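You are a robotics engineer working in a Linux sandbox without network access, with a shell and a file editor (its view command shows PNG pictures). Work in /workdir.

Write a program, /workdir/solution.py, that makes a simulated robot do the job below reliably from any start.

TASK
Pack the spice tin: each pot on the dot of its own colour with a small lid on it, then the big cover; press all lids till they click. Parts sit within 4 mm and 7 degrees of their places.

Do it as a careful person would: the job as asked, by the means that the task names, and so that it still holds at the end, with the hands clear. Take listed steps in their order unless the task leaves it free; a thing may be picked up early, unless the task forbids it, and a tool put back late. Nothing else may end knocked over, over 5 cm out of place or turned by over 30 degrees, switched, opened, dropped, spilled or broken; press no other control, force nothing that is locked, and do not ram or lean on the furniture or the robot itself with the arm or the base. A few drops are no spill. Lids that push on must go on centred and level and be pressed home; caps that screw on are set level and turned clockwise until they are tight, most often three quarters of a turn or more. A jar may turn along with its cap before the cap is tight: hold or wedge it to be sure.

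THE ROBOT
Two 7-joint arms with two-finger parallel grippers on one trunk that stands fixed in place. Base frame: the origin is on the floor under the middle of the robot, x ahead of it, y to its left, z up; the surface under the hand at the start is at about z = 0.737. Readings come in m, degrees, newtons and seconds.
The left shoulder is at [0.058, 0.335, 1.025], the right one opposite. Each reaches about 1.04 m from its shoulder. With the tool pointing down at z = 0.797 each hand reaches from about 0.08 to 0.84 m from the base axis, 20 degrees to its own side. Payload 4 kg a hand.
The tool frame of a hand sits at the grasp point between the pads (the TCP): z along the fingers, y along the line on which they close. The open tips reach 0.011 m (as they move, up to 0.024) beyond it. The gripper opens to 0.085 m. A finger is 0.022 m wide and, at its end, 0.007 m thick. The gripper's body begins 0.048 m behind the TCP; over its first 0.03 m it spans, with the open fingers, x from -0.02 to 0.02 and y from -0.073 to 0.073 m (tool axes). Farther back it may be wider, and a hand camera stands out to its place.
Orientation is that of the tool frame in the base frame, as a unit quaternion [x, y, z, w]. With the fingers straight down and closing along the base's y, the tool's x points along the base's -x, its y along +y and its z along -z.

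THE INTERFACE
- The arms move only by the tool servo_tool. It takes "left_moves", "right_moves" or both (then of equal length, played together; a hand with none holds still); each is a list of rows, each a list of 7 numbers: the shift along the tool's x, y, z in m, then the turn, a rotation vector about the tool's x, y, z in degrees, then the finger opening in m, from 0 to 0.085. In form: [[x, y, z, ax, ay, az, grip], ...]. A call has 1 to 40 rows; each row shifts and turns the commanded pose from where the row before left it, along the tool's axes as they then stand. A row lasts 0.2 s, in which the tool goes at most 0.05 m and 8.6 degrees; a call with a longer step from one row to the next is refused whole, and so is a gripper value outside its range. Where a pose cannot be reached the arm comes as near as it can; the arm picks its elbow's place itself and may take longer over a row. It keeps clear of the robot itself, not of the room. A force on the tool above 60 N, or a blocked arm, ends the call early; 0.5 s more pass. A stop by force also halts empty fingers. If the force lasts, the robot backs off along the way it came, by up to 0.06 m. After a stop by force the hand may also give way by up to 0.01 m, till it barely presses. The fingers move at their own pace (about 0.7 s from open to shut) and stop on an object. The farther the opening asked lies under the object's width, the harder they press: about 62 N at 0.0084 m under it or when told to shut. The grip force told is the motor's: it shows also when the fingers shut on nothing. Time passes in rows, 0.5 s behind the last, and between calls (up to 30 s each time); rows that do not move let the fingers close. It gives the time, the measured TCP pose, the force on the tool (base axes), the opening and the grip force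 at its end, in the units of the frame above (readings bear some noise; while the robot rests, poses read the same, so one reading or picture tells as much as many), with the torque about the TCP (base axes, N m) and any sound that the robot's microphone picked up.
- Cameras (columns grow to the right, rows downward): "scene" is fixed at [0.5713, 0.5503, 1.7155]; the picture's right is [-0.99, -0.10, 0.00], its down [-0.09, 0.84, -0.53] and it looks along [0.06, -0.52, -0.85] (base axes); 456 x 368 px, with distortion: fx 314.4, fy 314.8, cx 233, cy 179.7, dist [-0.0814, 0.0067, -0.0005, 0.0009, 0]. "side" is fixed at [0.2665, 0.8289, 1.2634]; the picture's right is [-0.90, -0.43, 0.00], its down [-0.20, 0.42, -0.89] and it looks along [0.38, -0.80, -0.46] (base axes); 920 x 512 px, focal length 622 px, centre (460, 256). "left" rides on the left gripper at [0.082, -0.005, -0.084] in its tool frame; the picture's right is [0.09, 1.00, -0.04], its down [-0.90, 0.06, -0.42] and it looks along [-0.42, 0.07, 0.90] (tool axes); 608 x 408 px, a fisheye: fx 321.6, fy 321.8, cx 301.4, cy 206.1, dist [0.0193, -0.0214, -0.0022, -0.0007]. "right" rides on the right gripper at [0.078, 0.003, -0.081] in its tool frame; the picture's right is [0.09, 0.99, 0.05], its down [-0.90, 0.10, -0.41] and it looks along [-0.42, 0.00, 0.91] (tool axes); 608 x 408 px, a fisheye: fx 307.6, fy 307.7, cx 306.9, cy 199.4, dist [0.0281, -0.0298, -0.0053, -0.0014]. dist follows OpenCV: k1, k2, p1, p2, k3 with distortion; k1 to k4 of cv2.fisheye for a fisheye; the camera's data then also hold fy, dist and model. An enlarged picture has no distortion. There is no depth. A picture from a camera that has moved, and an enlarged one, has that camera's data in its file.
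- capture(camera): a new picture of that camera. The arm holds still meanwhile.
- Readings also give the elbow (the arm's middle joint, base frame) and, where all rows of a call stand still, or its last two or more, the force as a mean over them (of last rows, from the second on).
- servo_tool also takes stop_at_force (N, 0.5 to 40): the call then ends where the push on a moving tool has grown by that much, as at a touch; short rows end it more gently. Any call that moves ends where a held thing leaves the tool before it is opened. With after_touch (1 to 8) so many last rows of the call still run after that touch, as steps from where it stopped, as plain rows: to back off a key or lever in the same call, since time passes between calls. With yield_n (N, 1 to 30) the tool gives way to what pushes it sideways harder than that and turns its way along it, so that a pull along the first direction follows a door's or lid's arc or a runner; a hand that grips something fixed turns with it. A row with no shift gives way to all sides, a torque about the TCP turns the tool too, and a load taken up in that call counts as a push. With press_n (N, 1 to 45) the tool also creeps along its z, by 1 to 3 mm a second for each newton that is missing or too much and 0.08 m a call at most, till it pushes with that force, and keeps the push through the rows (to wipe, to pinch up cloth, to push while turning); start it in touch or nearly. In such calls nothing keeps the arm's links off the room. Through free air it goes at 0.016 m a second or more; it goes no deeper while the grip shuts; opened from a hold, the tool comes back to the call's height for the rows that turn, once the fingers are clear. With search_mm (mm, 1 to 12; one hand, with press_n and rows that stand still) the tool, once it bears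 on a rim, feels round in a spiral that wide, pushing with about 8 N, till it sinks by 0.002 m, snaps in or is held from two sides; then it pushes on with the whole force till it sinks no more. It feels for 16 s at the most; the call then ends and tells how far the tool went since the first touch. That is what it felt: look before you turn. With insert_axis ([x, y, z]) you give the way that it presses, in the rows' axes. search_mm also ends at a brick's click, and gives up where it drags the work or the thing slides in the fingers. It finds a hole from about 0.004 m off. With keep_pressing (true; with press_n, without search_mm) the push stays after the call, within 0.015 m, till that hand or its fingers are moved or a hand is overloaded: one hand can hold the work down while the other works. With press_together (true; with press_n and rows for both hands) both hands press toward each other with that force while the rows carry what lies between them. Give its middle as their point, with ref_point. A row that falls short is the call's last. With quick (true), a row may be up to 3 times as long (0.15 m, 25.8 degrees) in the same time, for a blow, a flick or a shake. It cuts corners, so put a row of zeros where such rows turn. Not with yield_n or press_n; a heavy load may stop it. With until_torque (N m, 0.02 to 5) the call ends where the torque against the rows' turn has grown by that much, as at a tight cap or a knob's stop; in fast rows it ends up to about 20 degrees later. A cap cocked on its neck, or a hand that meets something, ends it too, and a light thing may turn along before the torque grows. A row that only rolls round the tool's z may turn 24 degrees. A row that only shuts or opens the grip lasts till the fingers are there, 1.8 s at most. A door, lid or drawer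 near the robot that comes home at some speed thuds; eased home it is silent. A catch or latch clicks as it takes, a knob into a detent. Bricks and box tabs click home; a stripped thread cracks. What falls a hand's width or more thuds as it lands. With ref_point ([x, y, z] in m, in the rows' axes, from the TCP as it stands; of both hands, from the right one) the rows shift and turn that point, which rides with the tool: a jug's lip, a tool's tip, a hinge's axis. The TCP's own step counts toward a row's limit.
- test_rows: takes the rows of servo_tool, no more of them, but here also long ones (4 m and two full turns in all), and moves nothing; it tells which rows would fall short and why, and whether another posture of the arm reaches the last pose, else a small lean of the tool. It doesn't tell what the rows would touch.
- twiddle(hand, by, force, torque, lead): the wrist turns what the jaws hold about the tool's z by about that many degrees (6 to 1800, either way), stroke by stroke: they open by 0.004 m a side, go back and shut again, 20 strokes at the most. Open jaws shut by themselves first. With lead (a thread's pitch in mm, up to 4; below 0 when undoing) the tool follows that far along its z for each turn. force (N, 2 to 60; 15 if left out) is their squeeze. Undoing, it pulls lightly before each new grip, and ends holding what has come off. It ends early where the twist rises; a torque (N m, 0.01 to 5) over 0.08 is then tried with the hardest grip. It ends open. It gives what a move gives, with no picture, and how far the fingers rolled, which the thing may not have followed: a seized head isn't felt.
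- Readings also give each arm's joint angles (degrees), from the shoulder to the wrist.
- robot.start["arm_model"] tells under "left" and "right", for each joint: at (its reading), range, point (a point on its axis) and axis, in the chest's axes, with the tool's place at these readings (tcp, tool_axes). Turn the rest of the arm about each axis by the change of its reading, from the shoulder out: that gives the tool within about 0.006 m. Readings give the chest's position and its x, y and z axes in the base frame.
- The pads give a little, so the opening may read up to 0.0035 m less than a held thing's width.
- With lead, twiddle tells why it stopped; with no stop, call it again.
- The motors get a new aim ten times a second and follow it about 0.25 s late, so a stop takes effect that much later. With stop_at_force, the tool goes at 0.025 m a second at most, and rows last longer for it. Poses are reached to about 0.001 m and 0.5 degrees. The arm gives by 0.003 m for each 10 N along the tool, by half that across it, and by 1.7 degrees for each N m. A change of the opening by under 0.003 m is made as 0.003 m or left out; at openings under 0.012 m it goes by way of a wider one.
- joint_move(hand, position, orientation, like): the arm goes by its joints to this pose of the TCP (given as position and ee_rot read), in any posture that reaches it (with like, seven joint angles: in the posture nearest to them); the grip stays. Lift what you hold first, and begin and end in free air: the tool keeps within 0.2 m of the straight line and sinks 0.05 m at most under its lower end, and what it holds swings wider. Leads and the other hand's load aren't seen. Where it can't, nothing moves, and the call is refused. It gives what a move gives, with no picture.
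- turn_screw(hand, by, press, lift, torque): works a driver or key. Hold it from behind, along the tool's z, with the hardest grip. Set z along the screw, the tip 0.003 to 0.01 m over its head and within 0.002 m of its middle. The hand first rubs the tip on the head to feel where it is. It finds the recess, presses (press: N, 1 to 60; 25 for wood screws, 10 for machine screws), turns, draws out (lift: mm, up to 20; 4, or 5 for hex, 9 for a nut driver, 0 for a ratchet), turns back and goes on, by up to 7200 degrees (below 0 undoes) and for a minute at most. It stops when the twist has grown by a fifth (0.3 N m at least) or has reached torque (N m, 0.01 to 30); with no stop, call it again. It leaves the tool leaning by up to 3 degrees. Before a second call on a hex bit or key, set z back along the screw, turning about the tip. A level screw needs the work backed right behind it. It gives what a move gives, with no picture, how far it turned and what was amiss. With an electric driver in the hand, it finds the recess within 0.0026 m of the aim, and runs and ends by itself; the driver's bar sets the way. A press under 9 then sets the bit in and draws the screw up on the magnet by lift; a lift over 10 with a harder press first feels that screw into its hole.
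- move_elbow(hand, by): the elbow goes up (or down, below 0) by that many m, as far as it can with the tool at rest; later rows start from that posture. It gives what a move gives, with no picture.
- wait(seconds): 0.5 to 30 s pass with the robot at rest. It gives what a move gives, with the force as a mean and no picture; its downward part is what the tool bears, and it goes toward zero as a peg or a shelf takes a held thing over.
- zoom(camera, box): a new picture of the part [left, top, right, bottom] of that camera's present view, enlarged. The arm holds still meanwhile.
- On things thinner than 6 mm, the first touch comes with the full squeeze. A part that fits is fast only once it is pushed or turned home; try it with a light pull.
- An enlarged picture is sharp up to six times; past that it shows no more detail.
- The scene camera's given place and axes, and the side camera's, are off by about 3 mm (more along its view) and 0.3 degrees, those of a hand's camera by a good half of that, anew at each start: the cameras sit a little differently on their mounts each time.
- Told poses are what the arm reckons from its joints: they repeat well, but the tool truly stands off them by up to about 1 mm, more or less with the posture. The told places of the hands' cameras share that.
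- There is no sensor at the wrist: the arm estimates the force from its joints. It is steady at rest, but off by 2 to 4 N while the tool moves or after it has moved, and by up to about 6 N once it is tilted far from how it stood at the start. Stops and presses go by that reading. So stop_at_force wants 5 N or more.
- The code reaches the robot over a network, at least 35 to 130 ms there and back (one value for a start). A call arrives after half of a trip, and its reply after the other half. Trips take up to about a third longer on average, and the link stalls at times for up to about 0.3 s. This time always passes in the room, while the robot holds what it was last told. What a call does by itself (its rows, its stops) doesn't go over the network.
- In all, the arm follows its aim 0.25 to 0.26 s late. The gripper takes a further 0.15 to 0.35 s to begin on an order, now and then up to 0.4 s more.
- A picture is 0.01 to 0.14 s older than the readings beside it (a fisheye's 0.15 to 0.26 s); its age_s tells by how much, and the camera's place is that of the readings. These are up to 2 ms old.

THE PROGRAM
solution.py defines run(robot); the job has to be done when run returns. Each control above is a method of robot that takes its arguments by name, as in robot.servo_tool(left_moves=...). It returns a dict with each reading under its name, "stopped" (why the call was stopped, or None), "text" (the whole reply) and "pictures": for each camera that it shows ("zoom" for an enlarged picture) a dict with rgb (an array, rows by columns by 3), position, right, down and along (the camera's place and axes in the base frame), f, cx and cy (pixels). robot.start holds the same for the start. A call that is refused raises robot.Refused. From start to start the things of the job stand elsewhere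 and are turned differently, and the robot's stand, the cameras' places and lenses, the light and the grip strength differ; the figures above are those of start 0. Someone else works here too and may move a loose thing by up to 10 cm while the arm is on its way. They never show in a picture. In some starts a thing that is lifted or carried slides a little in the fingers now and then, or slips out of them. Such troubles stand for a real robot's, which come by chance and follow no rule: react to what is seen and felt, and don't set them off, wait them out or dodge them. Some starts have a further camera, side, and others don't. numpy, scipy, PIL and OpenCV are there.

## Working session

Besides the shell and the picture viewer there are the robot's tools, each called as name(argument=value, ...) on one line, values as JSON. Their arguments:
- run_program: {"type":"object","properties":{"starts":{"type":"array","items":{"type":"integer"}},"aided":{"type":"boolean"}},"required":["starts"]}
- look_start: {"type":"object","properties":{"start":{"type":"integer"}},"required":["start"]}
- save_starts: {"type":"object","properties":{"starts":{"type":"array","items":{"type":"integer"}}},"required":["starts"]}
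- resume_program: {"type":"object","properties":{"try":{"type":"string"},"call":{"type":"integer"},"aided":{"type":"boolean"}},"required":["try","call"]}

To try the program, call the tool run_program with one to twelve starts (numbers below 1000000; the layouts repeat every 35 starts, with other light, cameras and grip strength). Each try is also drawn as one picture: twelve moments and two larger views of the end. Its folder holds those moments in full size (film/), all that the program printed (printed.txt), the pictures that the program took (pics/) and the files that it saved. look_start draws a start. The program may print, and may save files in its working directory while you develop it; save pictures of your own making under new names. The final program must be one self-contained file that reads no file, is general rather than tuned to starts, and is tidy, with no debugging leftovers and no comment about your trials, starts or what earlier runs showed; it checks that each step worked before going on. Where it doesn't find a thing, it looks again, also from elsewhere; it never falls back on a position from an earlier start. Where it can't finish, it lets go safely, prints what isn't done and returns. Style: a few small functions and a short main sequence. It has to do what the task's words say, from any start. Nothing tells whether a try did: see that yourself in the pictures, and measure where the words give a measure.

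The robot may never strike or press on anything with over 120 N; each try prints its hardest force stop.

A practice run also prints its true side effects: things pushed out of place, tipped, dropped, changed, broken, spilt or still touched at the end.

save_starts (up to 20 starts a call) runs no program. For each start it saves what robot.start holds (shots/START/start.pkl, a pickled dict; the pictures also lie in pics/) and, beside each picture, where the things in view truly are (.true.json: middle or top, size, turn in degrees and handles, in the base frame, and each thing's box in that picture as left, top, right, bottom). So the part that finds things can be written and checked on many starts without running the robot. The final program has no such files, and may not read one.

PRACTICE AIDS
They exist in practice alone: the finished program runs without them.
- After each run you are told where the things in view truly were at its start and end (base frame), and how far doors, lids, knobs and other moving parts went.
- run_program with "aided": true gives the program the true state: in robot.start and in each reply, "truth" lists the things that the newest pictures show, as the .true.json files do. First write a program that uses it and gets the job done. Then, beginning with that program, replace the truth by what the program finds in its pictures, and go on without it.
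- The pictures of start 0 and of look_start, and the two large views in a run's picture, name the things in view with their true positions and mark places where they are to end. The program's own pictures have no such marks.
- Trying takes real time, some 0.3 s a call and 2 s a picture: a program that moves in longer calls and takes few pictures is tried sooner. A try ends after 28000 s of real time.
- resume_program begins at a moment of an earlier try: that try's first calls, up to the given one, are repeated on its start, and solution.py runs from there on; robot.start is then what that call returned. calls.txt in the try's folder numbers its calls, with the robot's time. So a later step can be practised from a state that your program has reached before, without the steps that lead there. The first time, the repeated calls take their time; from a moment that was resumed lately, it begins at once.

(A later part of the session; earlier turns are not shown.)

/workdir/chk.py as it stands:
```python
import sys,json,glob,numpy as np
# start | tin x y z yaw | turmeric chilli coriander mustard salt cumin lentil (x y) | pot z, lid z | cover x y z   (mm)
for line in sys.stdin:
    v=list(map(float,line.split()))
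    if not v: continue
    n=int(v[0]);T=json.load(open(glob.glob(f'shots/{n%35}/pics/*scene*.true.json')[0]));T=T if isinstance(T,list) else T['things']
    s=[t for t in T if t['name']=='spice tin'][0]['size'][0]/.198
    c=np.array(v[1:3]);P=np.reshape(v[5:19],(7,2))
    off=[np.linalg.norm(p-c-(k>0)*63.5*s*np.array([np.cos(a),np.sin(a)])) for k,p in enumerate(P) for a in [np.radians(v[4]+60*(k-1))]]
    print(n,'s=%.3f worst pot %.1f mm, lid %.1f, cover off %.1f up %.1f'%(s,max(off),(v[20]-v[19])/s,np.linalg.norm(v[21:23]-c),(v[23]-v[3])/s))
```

run_program(starts=[232,236,237,238,239,240,241,242,243,244,245,246])

```text
start 232: the program ran to its end; ended at 491 s after 280 calls; force stops 0; side effects: none; picture: runs/020_start232/film.png
truly, at the start (base frame, m): spice tin middle [0.645, 0.013, 0.772], turned -112.0 degrees; turmeric pot middle [0.655, 0.354, 0.763], turned -99.0 degrees; chilli pot middle [0.666, 0.283, 0.763], turned 38.0 degrees; coriander pot middle [0.665, 0.177, 0.763], turned -147.0 degrees; mustard pot middle [0.763, 0.173, 0.763], turned -52.0 degrees; salt pot middle [0.554, 0.179, 0.763], turned -3.0 degrees; cumin pot middle [0.765, 0.248, 0.763], turned 46.0 degrees; lentil pot middle [0.592, 0.264, 0.763], turned 3.0 degrees; pot lid middle [0.58, 0.38, 0.754], turned -94.0 degrees; pot lid middle [0.768, 0.368, 0.754], turned 130.0 degrees; pot lid middle [0.546, -0.206, 0.754], turned -177.0 degrees; pot lid middle [0.536, -0.287, 0.754], turned 22.0 degrees; pot lid middle [0.568, -0.384, 0.754], turned -128.0 degrees; pot lid middle [0.612, -0.178, 0.754], turned 2.0 degrees; pot lid middle [0.732, -0.166, 0.754], turned -177.0 degrees; tin cover middle [0.693, -0.311, 0.762], turned 146.0 degrees
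truly, at the end (base frame, m): spice tin middle [0.647, 0.012, 0.772], turned -112.0 degrees; turmeric pot middle [0.647, 0.012, 0.763], turned -128.0 degrees; chilli pot middle [0.624, -0.046, 0.763], turned 9.0 degrees; coriander pot middle [0.685, -0.037, 0.763], turned -163.0 degrees; mustard pot middle [0.709, 0.021, 0.763], turned -65.0 degrees; salt pot middle [0.67, 0.07, 0.763], turned -9.0 degrees; cumin pot middle [0.609, 0.06, 0.763], turned 27.0 degrees; lentil pot middle [0.586, 0.002, 0.763], turned -22.0 degrees; pot lid middle [0.647, 0.012, 0.788], turned -129.0 degrees; pot lid middle [0.709, 0.021, 0.788], turned 101.0 degrees; pot lid middle [0.67, 0.07, 0.788], turned -126.0 degrees; pot lid middle [0.586, 0.002, 0.788], turned 73.0 degrees; pot lid middle [0.685, -0.037, 0.788], turned -65.0 degrees; pot lid middle [0.609, 0.06, 0.788], turned 18.0 degrees; pot lid middle [0.624, -0.046, 0.788], turned -132.0 degrees; tin cover middle [0.647, 0.012, 0.814], turned 175.0 degrees
The tin is packed and all lids have clicked.

start 236: the program ran to its end; ended at 478 s after 277 calls; force stops 0; side effects: none; picture: runs/020_start236/film.png
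truly, at the start (base frame, m): spice tin middle [0.682, -0.12, 0.764], turned -89.0 degrees; turmeric pot middle [0.664, 0.205, 0.755], turned 30.0 degrees; chilli pot middle [0.592, 0.2, 0.755], turned -136.0 degrees; coriander pot middle [0.546, 0.136, 0.755], turned 44.0 degrees; mustard pot middle [0.728, 0.27, 0.755], turned 131.0 degrees; salt pot middle [0.649, 0.115, 0.755], turned -104.0 degrees; cumin pot middle [0.747, 0.07, 0.755], turned -110.0 degrees; lentil pot middle [0.767, 0.179, 0.755], turned 127.0 degrees; pot lid middle [0.487, 0.206, 0.743], turned -56.0 degrees; pot lid middle [0.803, 0.264, 0.747], turned -117.0 degrees; pot lid middle [0.569, -0.277, 0.747], turned -2.0 degrees; pot lid middle [0.573, -0.396, 0.747], turned 127.0 degrees; pot lid middle [0.385, -0.402, 0.743], turned 95.0 degrees; pot lid middle [0.649, -0.307, 0.747], turned -25.0 degrees; pot lid middle [0.775, -0.292, 0.747], turned -143.0 degrees; tin cover middle [0.705, -0.442, 0.754], turned -66.0 degrees
truly, at the end (base frame, m): spice tin middle [0.683, -0.12, 0.764], turned -89.0 degrees; turmeric pot middle [0.683, -0.121, 0.755], turned 7.0 degrees; chilli pot middle [0.684, -0.179, 0.755], turned -166.0 degrees; coriander pot middle [0.734, -0.148, 0.755], turned 15.0 degrees; mustard pot middle [0.734, -0.09, 0.755], turned 105.0 degrees; salt pot middle [0.682, -0.061, 0.755], turned -117.0 degrees; cumin pot middle [0.632, -0.092, 0.755], turned -125.0 degrees; lentil pot middle [0.632, -0.151, 0.755], turned 100.0 degrees; pot lid middle [0.683, -0.121, 0.779], turned -74.0 degrees; pot lid middle [0.734, -0.09, 0.779], turned -143.0 degrees; pot lid middle [0.682, -0.061, 0.779], turned 52.0 degrees; pot lid middle [0.632, -0.151, 0.779], turned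 -172.0 degrees; pot lid middle [0.734, -0.148, 0.779], turned 121.0 degrees; pot lid middle [0.632, -0.092, 0.779], turned 30.0 degrees; pot lid middle [0.684, -0.179, 0.779], turned -133.0 degrees; tin cover middle [0.683, -0.12, 0.803], turned -37.0 degrees
The tin is packed and all lids have clicked.

start 237: the program ran to its end; ended at 497 s after 286 calls; force stops 0; side effects: none; picture: runs/020_start237/film.png
truly, at the start (base frame, m): spice tin middle [0.677, -0.014, 0.776], turned -168.0 degrees; turmeric pot middle [0.728, 0.186, 0.767], turned -131.0 degrees; chilli pot middle [0.545, 0.188, 0.767], turned 161.0 degrees; coriander pot middle [0.61, 0.393, 0.767], turned -54.0 degrees; mustard pot middle [0.73, 0.284, 0.767], turned -78.0 degrees; salt pot middle [0.641, 0.194, 0.767], turned -136.0 degrees; cumin pot middle [0.533, 0.281, 0.767], turned -40.0 degrees; lentil pot middle [0.632, 0.303, 0.767], turned -86.0 degrees; pot lid middle [0.387, 0.232, 0.754], turned -147.0 degrees; pot lid middle [0.736, 0.361, 0.758], turned -141.0 degrees; pot lid middle [0.57, -0.218, 0.758], turned 172.0 degrees; pot lid middle [0.565, -0.295, 0.758], turned -41.0 degrees; pot lid middle [0.463, -0.197, 0.754], turned 142.0 degrees; pot lid middle [0.654, -0.206, 0.758], turned -129.0 degrees; pot lid middle [0.764, -0.197, 0.758], turned -101.0 degrees; tin cover middle [0.73, -0.342, 0.766], turned -66.0 degrees
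truly, at the end (base frame, m): spice tin middle [0.678, -0.014, 0.776], turned -168.0 degrees; turmeric pot middle [0.677, -0.014, 0.767], turned -147.0 degrees; chilli pot middle [0.615, -0.027, 0.767], turned 145.0 degrees; coriander pot middle [0.657, -0.075, 0.767], turned -95.0 degrees; mustard pot middle [0.721, -0.062, 0.767], turned -105.0 degrees; salt pot middle [0.742, -0.001, 0.767], turned -148.0 degrees; cumin pot middle [0.698, 0.049, 0.767], turned -57.0 degrees; lentil pot middle [0.635, 0.035, 0.767], turned -110.0 degrees; pot lid middle [0.677, -0.014, 0.793], turned -158.0 degrees; pot lid middle [0.698, 0.049, 0.793], turned -168.0 degrees; pot lid middle [0.635, 0.035, 0.793], turned -134.0 degrees; pot lid middle [0.657, -0.075, 0.793], turned -6.0 degrees; pot lid middle [0.742, -0.001, 0.793], turned 167.0 degrees; pot lid middle [0.615, -0.027, 0.793], turned -82.0 degrees; pot lid middle [0.721, -0.062, 0.793], turned -50.0 degrees; tin cover middle [0.678, -0.014, 0.82], turned -38.0 degrees
The tin is packed and all lids have clicked.

start 238: the program ran to its end; ended at 469 s after 269 calls; force stops 0; side effects: none; picture: runs/020_start238/film.png
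truly, at the start (base frame, m): spice tin middle [0.591, 0.081, 0.774], turned 11.0 degrees; turmeric pot middle [0.538, 0.404, 0.766], turned 120.0 degrees; chilli pot middle [0.713, 0.238, 0.766], turned 75.0 degrees; coriander pot middle [0.734, 0.344, 0.766], turned 162.0 degrees; mustard pot middle [0.528, 0.31, 0.766], turned -17.0 degrees; salt pot middle [0.686, 0.44, 0.766], turned 4.0 degrees; cumin pot middle [0.622, 0.264, 0.766], turned -136.0 degrees; lentil pot middle [0.656, 0.346, 0.766], turned -135.0 degrees; pot lid middle [0.408, 0.364, 0.752], turned -80.0 degrees; pot lid middle [0.783, 0.398, 0.756], turned 26.0 degrees; pot lid middle [0.547, -0.211, 0.756], turned 11.0 degrees; pot lid middle [0.588, -0.276, 0.756], turned -65.0 degrees; pot lid middle [0.465, -0.3, 0.752], turned -8.0 degrees; pot lid middle [0.635, -0.17, 0.756], turned 104.0 degrees; pot lid middle [0.722, -0.106, 0.756], turned 62.0 degrees; tin cover middle [0.774, -0.253, 0.765], turned 160.0 degrees
truly, at the end (base frame, m): spice tin middle [0.591, 0.081, 0.774], turned 11.0 degrees; turmeric pot middle [0.591, 0.081, 0.765], turned 86.0 degrees; chilli pot middle [0.654, 0.093, 0.765], turned 60.0 degrees; coriander pot middle [0.612, 0.141, 0.765], turned 141.0 degrees; mustard pot middle [0.55, 0.129, 0.765], turned -36.0 degrees; salt pot middle [0.529, 0.069, 0.765], turned -35.0 degrees; cumin pot middle [0.57, 0.022, 0.765], turned -160.0 degrees; lentil pot middle [0.632, 0.034, 0.765], turned -164.0 degrees; pot lid middle [0.591, 0.081, 0.791], turned -110.0 degrees; pot lid middle [0.654, 0.093, 0.791], turned -1.0 degrees; pot lid middle [0.612, 0.141, 0.791], turned 68.0 degrees; pot lid middle [0.632, 0.034, 0.791], turned -9.0 degrees; pot lid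 middle [0.55, 0.129, 0.791], turned 59.0 degrees; pot lid middle [0.529, 0.069, 0.791], turned 116.0 degrees; pot lid middle [0.57, 0.022, 0.791], turned 102.0 degrees; tin cover middle [0.591, 0.081, 0.817], turned -169.0 degrees
The tin is packed and all lids have clicked.

start 239: the program ran to its end; ended at 530 s after 311 calls; force stops 0; side effects: none; picture: runs/020_start239/film.png
truly, at the start (base frame, m): spice tin middle [0.663, -0.024, 0.783], turned -78.0 degrees; turmeric pot middle [0.651, 0.207, 0.774], turned 80.0 degrees; chilli pot middle [0.775, 0.258, 0.774], turned -139.0 degrees; coriander pot middle [0.545, 0.222, 0.774], turned -107.0 degrees; mustard pot middle [0.766, 0.131, 0.774], turned -16.0 degrees; salt pot middle [0.561, 0.333, 0.774], turned -62.0 degrees; cumin pot middle [0.702, 0.361, 0.774], turned 90.0 degrees; lentil pot middle [0.666, 0.281, 0.774], turned 117.0 degrees; pot lid middle [0.592, 0.413, 0.765], turned -113.0 degrees; pot lid middle [0.794, 0.349, 0.765], turned 9.0 degrees; pot lid middle [0.562, -0.239, 0.765], turned -76.0 degrees; pot lid middle [0.585, -0.32, 0.765], turned 22.0 degrees; pot lid middle [0.425, -0.366, 0.761], turned 180.0 degrees; pot lid middle [0.681, -0.213, 0.765], turned -154.0 degrees; pot lid middle [0.784, -0.187, 0.765], turned -8.0 degrees; tin cover middle [0.786, -0.351, 0.773], turned -134.0 degrees
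truly, at the end (base frame, m): spice tin middle [0.663, -0.024, 0.783], turned -78.0 degrees; turmeric pot middle [0.663, -0.024, 0.774], turned 61.0 degrees; chilli pot middle [0.676, -0.085, 0.774], turned -167.0 degrees; coriander pot middle [0.723, -0.043, 0.774], turned -131.0 degrees; mustard pot middle [0.71, 0.019, 0.774], turned -26.0 degrees; salt pot middle [0.65, 0.039, 0.774], turned -88.0 degrees; cumin pot middle [0.603, -0.004, 0.774], turned 55.0 degrees; lentil pot middle [0.616, -0.066, 0.774], turned 87.0 degrees; pot lid middle [0.663, -0.024, 0.799], turned -152.0 degrees; pot lid middle [0.71, 0.019, 0.799], turned -18.0 degrees; pot lid middle [0.65, 0.039, 0.799], turned -37.0 degrees; pot lid middle [0.616, -0.066, 0.799], turned 60.0 degrees; pot lid middle [0.723, -0.043, 0.799], turned -151.0 degrees; pot lid middle [0.603, -0.004, 0.799], turned -120.0 degrees; pot lid middle [0.676, -0.085, 0.799], turned 40.0 degrees; tin cover middle [0.663, -0.024, 0.826], turned -105.0 degrees
Trouble: the small lid has moved.
The tin is packed and all lids have clicked.

start 240: the program ran to its end; ended at 534 s after 297 calls; force stops 0; side effects: none; picture: runs/020_start240/film.png
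truly, at the start (base frame, m): spice tin middle [0.65, 0.002, 0.771], turned -67.0 degrees; turmeric pot middle [0.746, 0.29, 0.761], turned 100.0 degrees; chilli pot middle [0.531, 0.31, 0.761], turned -8.0 degrees; coriander pot middle [0.537, 0.199, 0.761], turned -114.0 degrees; mustard pot middle [0.706, 0.198, 0.761], turned 54.0 degrees; salt pot middle [0.625, 0.191, 0.761], turned 102.0 degrees; cumin pot middle [0.624, 0.269, 0.761], turned 101.0 degrees; lentil pot middle [0.626, 0.377, 0.761], turned -46.0 degrees; pot lid middle [0.346, 0.325, 0.748], turned 77.0 degrees; pot lid middle [0.722, 0.384, 0.752], turned 143.0 degrees; pot lid middle [0.566, -0.207, 0.752], turned -38.0 degrees; pot lid middle [0.557, -0.277, 0.752], turned 164.0 degrees; pot lid middle [0.404, -0.253, 0.748], turned -36.0 degrees; pot lid middle [0.649, -0.196, 0.752], turned 168.0 degrees; pot lid middle [0.736, -0.194, 0.752], turned -139.0 degrees; tin cover middle [0.71, -0.347, 0.76], turned 38.0 degrees
truly, at the end (base frame, m): spice tin middle [0.649, 0.004, 0.771], turned -66.0 degrees; turmeric pot middle [0.648, 0.003, 0.762], turned 74.0 degrees; chilli pot middle [0.674, -0.055, 0.762], turned -38.0 degrees; coriander pot middle [0.712, -0.003, 0.762], turned -136.0 degrees; mustard pot middle [0.687, 0.055, 0.762], turned 42.0 degrees; salt pot middle [0.623, 0.062, 0.762], turned 90.0 degrees; cumin pot middle [0.586, 0.011, 0.762], turned 75.0 degrees; lentil pot middle [0.611, -0.048, 0.762], turned -85.0 degrees; pot lid middle [0.648, 0.003, 0.787], turned -40.0 degrees; pot lid middle [0.687, 0.055, 0.787], turned 115.0 degrees; pot lid middle [0.623, 0.062, 0.787], turned 11.0 degrees; pot lid middle [0.586, 0.011, 0.787], turned -147.0 degrees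; pot lid middle [0.712, -0.003, 0.787], turned -23.0 degrees; pot lid middle [0.611, -0.048, 0.787], turned -153.0 degrees; pot lid middle [0.674, -0.055, 0.787], turned -109.0 degrees; tin cover middle [0.649, 0.004, 0.814], turned 69.0 degrees
The tin is packed and all lids have clicked.

start 241: the program ran to its end; ended at 511 s after 290 calls; force stops 0; side effects: none; picture: runs/020_start241/film.png
truly, at the start (base frame, m): spice tin middle [0.648, -0.047, 0.775], turned -97.0 degrees; turmeric pot middle [0.64, 0.165, 0.766], turned 143.0 degrees; chilli pot middle [0.787, 0.205, 0.766], turned 26.0 degrees; coriander pot middle [0.68, 0.224, 0.766], turned -43.0 degrees; mustard pot middle [0.732, 0.104, 0.766], turned 26.0 degrees; salt pot middle [0.541, 0.163, 0.766], turned 162.0 degrees; cumin pot middle [0.558, 0.277, 0.766], turned 159.0 degrees; lentil pot middle [0.65, 0.317, 0.766], turned 39.0 degrees; pot lid middle [0.461, 0.252, 0.753], turned 66.0 degrees; pot lid middle [0.792, 0.293, 0.757], turned 131.0 degrees; pot lid middle [0.553, -0.238, 0.757], turned -56.0 degrees; pot lid middle [0.543, -0.343, 0.757], turned -160.0 degrees; pot lid middle [0.452, -0.246, 0.753], turned 175.0 degrees; pot lid middle [0.667, -0.224, 0.757], turned -12.0 degrees; pot lid middle [0.746, -0.237, 0.757], turned 145.0 degrees; tin cover middle [0.688, -0.382, 0.765], turned 104.0 degrees
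truly, at the end (base frame, m): spice tin middle [0.649, -0.048, 0.775], turned -97.0 degrees; turmeric pot middle [0.648, -0.049, 0.766], turned 127.0 degrees; chilli pot middle [0.64, -0.112, 0.766], turned -1.0 degrees; coriander pot middle [0.699, -0.087, 0.766], turned -66.0 degrees; mustard pot middle [0.707, -0.024, 0.766], turned 16.0 degrees; salt pot middle [0.656, 0.014, 0.766], turned 154.0 degrees; cumin pot middle [0.598, -0.011, 0.766], turned 133.0 degrees; lentil pot middle [0.591, -0.074, 0.766], turned 4.0 degrees; pot lid middle [0.648, -0.049, 0.792], turned 45.0 degrees; pot lid middle [0.656, 0.014, 0.792], turned 106.0 degrees; pot lid middle [0.598, -0.011, 0.792], turned -24.0 degrees; pot lid middle [0.64, -0.112, 0.792], turned -119.0 degrees; pot lid middle [0.707, -0.024, 0.792], turned -153.0 degrees; pot lid middle [0.591, -0.074, 0.792], turned 16.0 degrees; pot lid middle [0.699, -0.087, 0.792], turned 179.0 degrees; tin cover middle [0.649, -0.048, 0.818], turned 134.0 degrees
The tin is packed and all lids have clicked.

start 242: the program ran to its end; ended at 522 s after 315 calls; force stops 0; side effects: none; picture: runs/020_start242/film.png
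truly, at the start (base frame, m): spice tin middle [0.58, -0.067, 0.781], turned -99.0 degrees; turmeric pot middle [0.58, 0.21, 0.772], turned -138.0 degrees; chilli pot middle [0.549, 0.145, 0.772], turned 4.0 degrees; coriander pot middle [0.759, 0.12, 0.772], turned 137.0 degrees; mustard pot middle [0.653, 0.238, 0.772], turned 107.0 degrees; salt pot middle [0.639, 0.115, 0.772], turned 96.0 degrees; cumin pot middle [0.689, 0.328, 0.772], turned -137.0 degrees; lentil pot middle [0.744, 0.205, 0.772], turned 178.0 degrees; pot lid middle [0.406, 0.156, 0.759], turned -91.0 degrees; pot lid middle [0.799, 0.301, 0.763], turned -68.0 degrees; pot lid middle [0.543, -0.268, 0.763], turned -59.0 degrees; pot lid middle [0.524, -0.355, 0.763], turned 65.0 degrees; pot lid middle [0.433, -0.334, 0.759], turned -59.0 degrees; pot lid middle [0.612, -0.282, 0.763], turned -94.0 degrees; pot lid middle [0.726, -0.271, 0.763], turned 4.0 degrees; tin cover middle [0.659, -0.419, 0.771], turned -35.0 degrees
truly, at the end (base frame, m): spice tin middle [0.583, -0.067, 0.781], turned -99.0 degrees; turmeric pot middle [0.584, -0.067, 0.772], turned -162.0 degrees; chilli pot middle [0.574, -0.126, 0.772], turned -19.0 degrees; coriander pot middle [0.631, -0.106, 0.772], turned 116.0 degrees; mustard pot middle [0.64, -0.047, 0.772], turned 82.0 degrees; salt pot middle [0.594, -0.008, 0.772], turned 84.0 degrees; cumin pot middle [0.537, -0.029, 0.772], turned -175.0 degrees; lentil pot middle [0.527, -0.088, 0.772], turned 146.0 degrees; pot lid middle [0.584, -0.067, 0.797], turned -101.0 degrees; pot lid middle [0.64, -0.047, 0.797], turned -99.0 degrees; pot lid middle [0.537, -0.029, 0.797], turned -9.0 degrees; pot lid middle [0.574, -0.126, 0.797], turned 89.0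 degrees; pot lid middle [0.594, -0.008, 0.797], turned -15.0 degrees; pot lid middle [0.527, -0.088, 0.797], turned -47.0 degrees; pot lid middle [0.631, -0.106, 0.797], turned 56.0 degrees; tin cover middle [0.583, -0.067, 0.822], turned -1.0 degrees
Trouble: the small lid has moved.
The tin is packed and all lids have clicked.

start 243: the program ran to its end; ended at 402 s after 239 calls; force stops 0; side effects: none; picture: runs/020_start243/film.png
truly, at the start (base frame, m): spice tin middle [0.674, 0.104, 0.765], turned -74.0 degrees; turmeric pot middle [0.742, 0.29, 0.756], turned 162.0 degrees; chilli pot middle [0.649, 0.289, 0.756], turned 98.0 degrees; coriander pot middle [0.601, 0.413, 0.756], turned -84.0 degrees; mustard pot middle [0.769, 0.354, 0.756], turned 133.0 degrees; salt pot middle [0.691, 0.489, 0.756], turned 145.0 degrees; cumin pot middle [0.7, 0.388, 0.756], turned 121.0 degrees; lentil pot middle [0.545, 0.355, 0.756], turned 119.0 degrees; pot lid middle [0.451, 0.387, 0.743], turned 33.0 degrees; pot lid middle [0.761, 0.466, 0.747], turned -96.0 degrees; pot lid middle [0.599, -0.055, 0.747], turned -104.0 degrees; pot lid middle [0.602, -0.148, 0.747], turned -45.0 degrees; pot lid middle [0.442, -0.183, 0.743], turned -132.0 degrees; pot lid middle [0.679, -0.076, 0.747], turned 76.0 degrees; pot lid middle [0.779, -0.067, 0.747], turned 169.0 degrees; tin cover middle [0.735, -0.209, 0.755], turned 63.0 degrees
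truly, at the end (base frame, m): spice tin middle [0.676, 0.103, 0.765], turned -74.0 degrees; turmeric pot middle [0.677, 0.103, 0.756], turned 146.0 degrees; chilli pot middle [0.693, 0.044, 0.756], turned 76.0 degrees; coriander pot middle [0.735, 0.088, 0.756], turned -113.0 degrees; mustard pot middle [0.719, 0.147, 0.756], turned 115.0 degrees; salt pot middle [0.659, 0.162, 0.756], turned 116.0 degrees; cumin pot middle [0.617, 0.118, 0.756], turned 95.0 degrees; lentil pot middle [0.634, 0.059, 0.756], turned 91.0 degrees; pot lid middle [0.677, 0.103, 0.781], turned 4.0 degrees; pot lid middle [0.659, 0.162, 0.781], turned -122.0 degrees; pot lid middle [0.719, 0.147, 0.781], turned -84.0 degrees; pot lid middle [0.617, 0.118, 0.781], turned -25.0 degrees; pot lid middle [0.735, 0.088, 0.781], turned -98.0 degrees; pot lid middle [0.634, 0.059, 0.781], turned 84.0 degrees; pot lid middle [0.693, 0.044, 0.781], turned -144.0 degrees; tin cover middle [0.676, 0.103, 0.806], turned 88.0 degrees
The tin is packed and all lids have clicked.

start 244: the program ran to its end; ended at 444 s after 267 calls; force stops 0; side effects: none; picture: runs/020_start244/film.png
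truly, at the start (base frame, m): spice tin middle [0.694, 0.08, 0.774], turned -90.0 degrees; turmeric pot middle [0.745, 0.277, 0.764], turned 5.0 degrees; chilli pot middle [0.686, 0.493, 0.764], turned 106.0 degrees; coriander pot middle [0.575, 0.392, 0.764], turned 176.0 degrees; mustard pot middle [0.764, 0.352, 0.764], turned -131.0 degrees; salt pot middle [0.669, 0.261, 0.764], turned -18.0 degrees; cumin pot middle [0.581, 0.294, 0.764], turned 122.0 degrees; lentil pot middle [0.653, 0.386, 0.764], turned -127.0 degrees; pot lid middle [0.609, 0.497, 0.755], turned 81.0 degrees; pot lid middle [0.807, 0.463, 0.755], turned -19.0 degrees; pot lid middle [0.583, -0.104, 0.755], turned 96.0 degrees; pot lid middle [0.611, -0.181, 0.755], turned 77.0 degrees; pot lid middle [0.488, -0.148, 0.751], turned 78.0 degrees; pot lid middle [0.677, -0.076, 0.755], turned 126.0 degrees; pot lid middle [0.8, -0.073, 0.755], turned 140.0 degrees; tin cover middle [0.758, -0.243, 0.763], turned -20.0 degrees
truly, at the end (base frame, m): spice tin middle [0.694, 0.082, 0.774], turned -90.0 degrees; turmeric pot middle [0.693, 0.082, 0.765], turned -12.0 degrees; chilli pot middle [0.694, 0.016, 0.765], turned 65.0 degrees; coriander pot middle [0.753, 0.049, 0.765], turned 147.0 degrees; mustard pot middle [0.752, 0.117, 0.765], turned -149.0 degrees; salt pot middle [0.694, 0.15, 0.765], turned -28.0 degrees; cumin pot middle [0.635, 0.115, 0.765], turned 106.0 degrees; lentil pot middle [0.636, 0.049, 0.765], turned -159.0 degrees; pot lid middle [0.693, 0.082, 0.792], turned 43.0 degrees; pot lid middle [0.636, 0.049, 0.792], turned -56.0 degrees; pot lid middle [0.752, 0.117, 0.792], turned 126.0 degrees; pot lid middle [0.635, 0.115, 0.792], turned 95.0 degrees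; pot lid middle [0.753, 0.049, 0.792], turned 104.0 degrees; pot lid middle [0.694, 0.15, 0.792], turned 143.0 degrees; pot lid middle [0.694, 0.016, 0.792], turned -173.0 degrees; tin cover middle [0.694, 0.082, 0.82], turned 6.0 degrees
Trouble: the small lid has moved.
The tin is packed and all lids have clicked.

start 245: the program ran to its end; ended at 520 s after 308 calls; force stops 0; side effects: none; picture: runs/020_start245/film.png
truly, at the start (base frame, m): spice tin middle [0.671, -0.038, 0.768], turned -118.0 degrees; turmeric pot middle [0.569, 0.298, 0.76], turned -92.0 degrees; chilli pot middle [0.748, 0.269, 0.76], turned 177.0 degrees; coriander pot middle [0.76, 0.16, 0.76], turned 92.0 degrees; mustard pot middle [0.65, 0.295, 0.76], turned -56.0 degrees; salt pot middle [0.69, 0.163, 0.76], turned 132.0 degrees; cumin pot middle [0.684, 0.383, 0.76], turned 179.0 degrees; lentil pot middle [0.561, 0.166, 0.76], turned -84.0 degrees; pot lid middle [0.582, 0.383, 0.751], turned -134.0 degrees; pot lid middle [0.793, 0.356, 0.751], turned 142.0 degrees; pot lid middle [0.564, -0.245, 0.751], turned -166.0 degrees; pot lid middle [0.569, -0.322, 0.751], turned -132.0 degrees; pot lid middle [0.597, -0.411, 0.751], turned 66.0 degrees; pot lid middle [0.644, -0.202, 0.751], turned 64.0 degrees; pot lid middle [0.724, -0.187, 0.751], turned 84.0 degrees; tin cover middle [0.714, -0.336, 0.759], turned -66.0 degrees
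truly, at the end (base frame, m): spice tin middle [0.673, -0.037, 0.768], turned -118.0 degrees; turmeric pot middle [0.673, -0.038, 0.76], turned -119.0 degrees; chilli pot middle [0.645, -0.09, 0.76], turned 147.0 degrees; coriander pot middle [0.705, -0.089, 0.76], turned 73.0 degrees; mustard pot middle [0.733, -0.037, 0.76], turned -81.0 degrees; salt pot middle [0.702, 0.015, 0.76], turned 121.0 degrees; cumin pot middle [0.642, 0.014, 0.76], turned 144.0 degrees; lentil pot middle [0.614, -0.039, 0.76], turned -99.0 degrees; pot lid middle [0.673, -0.038, 0.784], turned -171.0 degrees; pot lid middle [0.733, -0.037, 0.784], turned 112.0 degrees; pot lid middle [0.702, 0.015, 0.784], turned -126.0 degrees; pot lid middle [0.614, -0.039, 0.784], turned -64.0 degrees; pot lid middle [0.705, -0.089, 0.784], turned 134.0 degrees; pot lid middle [0.642, 0.014, 0.784], turned 101.0 degrees; pot lid middle [0.645, -0.09, 0.784], turned 142.0 degrees; tin cover middle [0.673, -0.037, 0.809], turned -38.0 degrees
Trouble: the fingers are empty.
The tin is packed and all lids have clicked.

start 246: the program ran to its end; ended at 444 s after 255 calls; force stops 0; side effects: none; picture: runs/020_start246/film.png
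truly, at the start (base frame, m): spice tin middle [0.647, -0.113, 0.781], turned -154.0 degrees; turmeric pot middle [0.758, 0.158, 0.773], turned -137.0 degrees; chilli pot middle [0.571, 0.118, 0.773], turned 107.0 degrees; coriander pot middle [0.568, 0.205, 0.773], turned -134.0 degrees; mustard pot middle [0.669, 0.098, 0.773], turned 173.0 degrees; salt pot middle [0.69, 0.194, 0.773], turned -95.0 degrees; cumin pot middle [0.75, 0.083, 0.773], turned 34.0 degrees; lentil pot middle [0.7, 0.287, 0.773], turned -158.0 degrees; pot lid middle [0.598, 0.326, 0.764], turned -88.0 degrees; pot lid middle [0.797, 0.273, 0.764], turned -145.0 degrees; pot lid middle [0.591, -0.265, 0.764], turned 84.0 degrees; pot lid middle [0.565, -0.336, 0.764], turned 117.0 degrees; pot lid middle [0.43, -0.362, 0.76], turned 143.0 degrees; pot lid middle [0.665, -0.264, 0.764], turned 86.0 degrees; pot lid middle [0.768, -0.309, 0.764], turned 40.0 degrees; tin cover middle [0.694, -0.43, 0.772], turned 34.0 degrees
truly, at the end (base frame, m): spice tin middle [0.646, -0.113, 0.781], turned -154.0 degrees; turmeric pot middle [0.647, -0.112, 0.772], turned -160.0 degrees; chilli pot middle [0.592, -0.138, 0.772], turned 86.0 degrees; coriander pot middle [0.642, -0.172, 0.772], turned -164.0 degrees; mustard pot middle [0.698, -0.145, 0.772], turned 154.0 degrees; salt pot middle [0.701, -0.085, 0.772], turned -116.0 degrees; cumin pot middle [0.651, -0.052, 0.772], turned 20.0 degrees; lentil pot middle [0.596, -0.079, 0.772], turned 169.0 degrees; pot lid middle [0.647, -0.112, 0.797], turned -125.0 degrees; pot lid middle [0.701, -0.085, 0.797], turned -178.0 degrees; pot lid middle [0.596, -0.079, 0.797], turned 132.0 degrees; pot lid middle [0.592, -0.138, 0.797], turned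 141.0 degrees; pot lid middle [0.651, -0.052, 0.797], turned -153.0 degrees; pot lid middle [0.642, -0.172, 0.797], turned 69.0 degrees; pot lid middle [0.698, -0.145, 0.797], turned 54.0 degrees; tin cover middle [0.646, -0.113, 0.822], turned 63.0 degrees
The tin is packed and all lids have clicked.
```

```bash
cd /workdir && python chk.py <<'E'
232 647 12 772 -112 647 12 624 -46 685 -37 709 21 670 70 609 60 586 2 763 788 647 12 814
236 683 -120 764 -89 683 -121 684 -179 734 -148 734 -90 682 -61 632 -92 632 -151 755 779 683 -120 803
237 678 -14 776 -168 677 -14 615 -27 657 -75 721 -62 742 -1 698 49 635 35 767 793 678 -14 820
238 591 81 774 11 591 81 654 93 612 141 550 129 529 69 570 22 632 34 765 791 591 81 817
239 663 -24 783 -78 663 -24 676 -85 723 -43 710 19 650 39 603 -4 616 -66 774 799 663 -24 826
240 649 4 771 -66 648 3 674 -55 712 -3 687 55 623 62 586 11 611 -48 762 787 649 4 814
241 649 -48 775 -97 648 -49 640 -112 699 -87 707 -24 656 14 598 -11 591 -74 766 792 649 -48 818
242 583 -67 781 -99 584 -67 574 -126 631 -106 640 -47 594 -8 537 -29 527 -88 772 797 583 -67 822
243 676 103 765 -74 677 103 693 44 735 88 719 147 659 162 617 118 634 59 756 781 676 103 806
244 694 82 774 -90 693 82 694 16 753 49 752 117 694 150 635 115 636 49 765 792 694 82 820
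245 673 -37 768 -118 673 -38 645 -90 705 -89 733 -37 702 15 642 14 614 -39 760 784 673 -37 809
246 646 -113 781 -154 647 -112 592 -138 642 -172 698 -145 701 -85 651 -52 596 -79 772 797 646 -113 822
E
cmp main.py solution.py && cmp solution.py runs/020_start246/solution.py && echo same; grep -nE "open\(|pickle|truth|imread|imwrite" solution.py; ls runs/020_start245/film | tail -3; python -c "
import cv2,glob
f=sorted(glob.glob('runs/020_start245/film/*'));print(f[-1]);im=cv2.imread('runs/020_start245/film.png')[:600];cv2.imwrite('v/a.png',im)"
```

```text
232 s=0.990 worst pot 1.8 mm, lid 25.3, cover off 0.0 up 42.4
236 s=0.929 worst pot 1.0 mm, lid 25.8, cover off 0.0 up 42.0
237 s=1.025 worst pot 1.3 mm, lid 25.4, cover off 0.0 up 42.9
238 s=1.000 worst pot 1.1 mm, lid 26.0, cover off 0.0 up 43.0
239 s=1.000 worst pot 1.1 mm, lid 25.0, cover off 0.0 up 43.0
240 s=1.010 worst pot 1.4 mm, lid 24.8, cover off 0.0 up 42.6
241 s=1.005 worst pot 1.6 mm, lid 25.9, cover off 0.0 up 42.8
242 s=0.965 worst pot 2.1 mm, lid 25.9, cover off 0.0 up 42.5
243 s=0.970 worst pot 1.0 mm, lid 25.8, cover off 0.0 up 42.3
244 s=1.061 worst pot 1.4 mm, lid 25.5, cover off 0.0 up 43.4
245 s=0.949 worst pot 2.1 mm, lid 25.3, cover off 0.0 up 43.2
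246 s=0.965 worst pot 2.6 mm, lid 25.9, cover off 0.0 up 42.5
same
09_340s.png
10_422s.png
11_520s.png
runs/020_start245/film/11_520s.png
```

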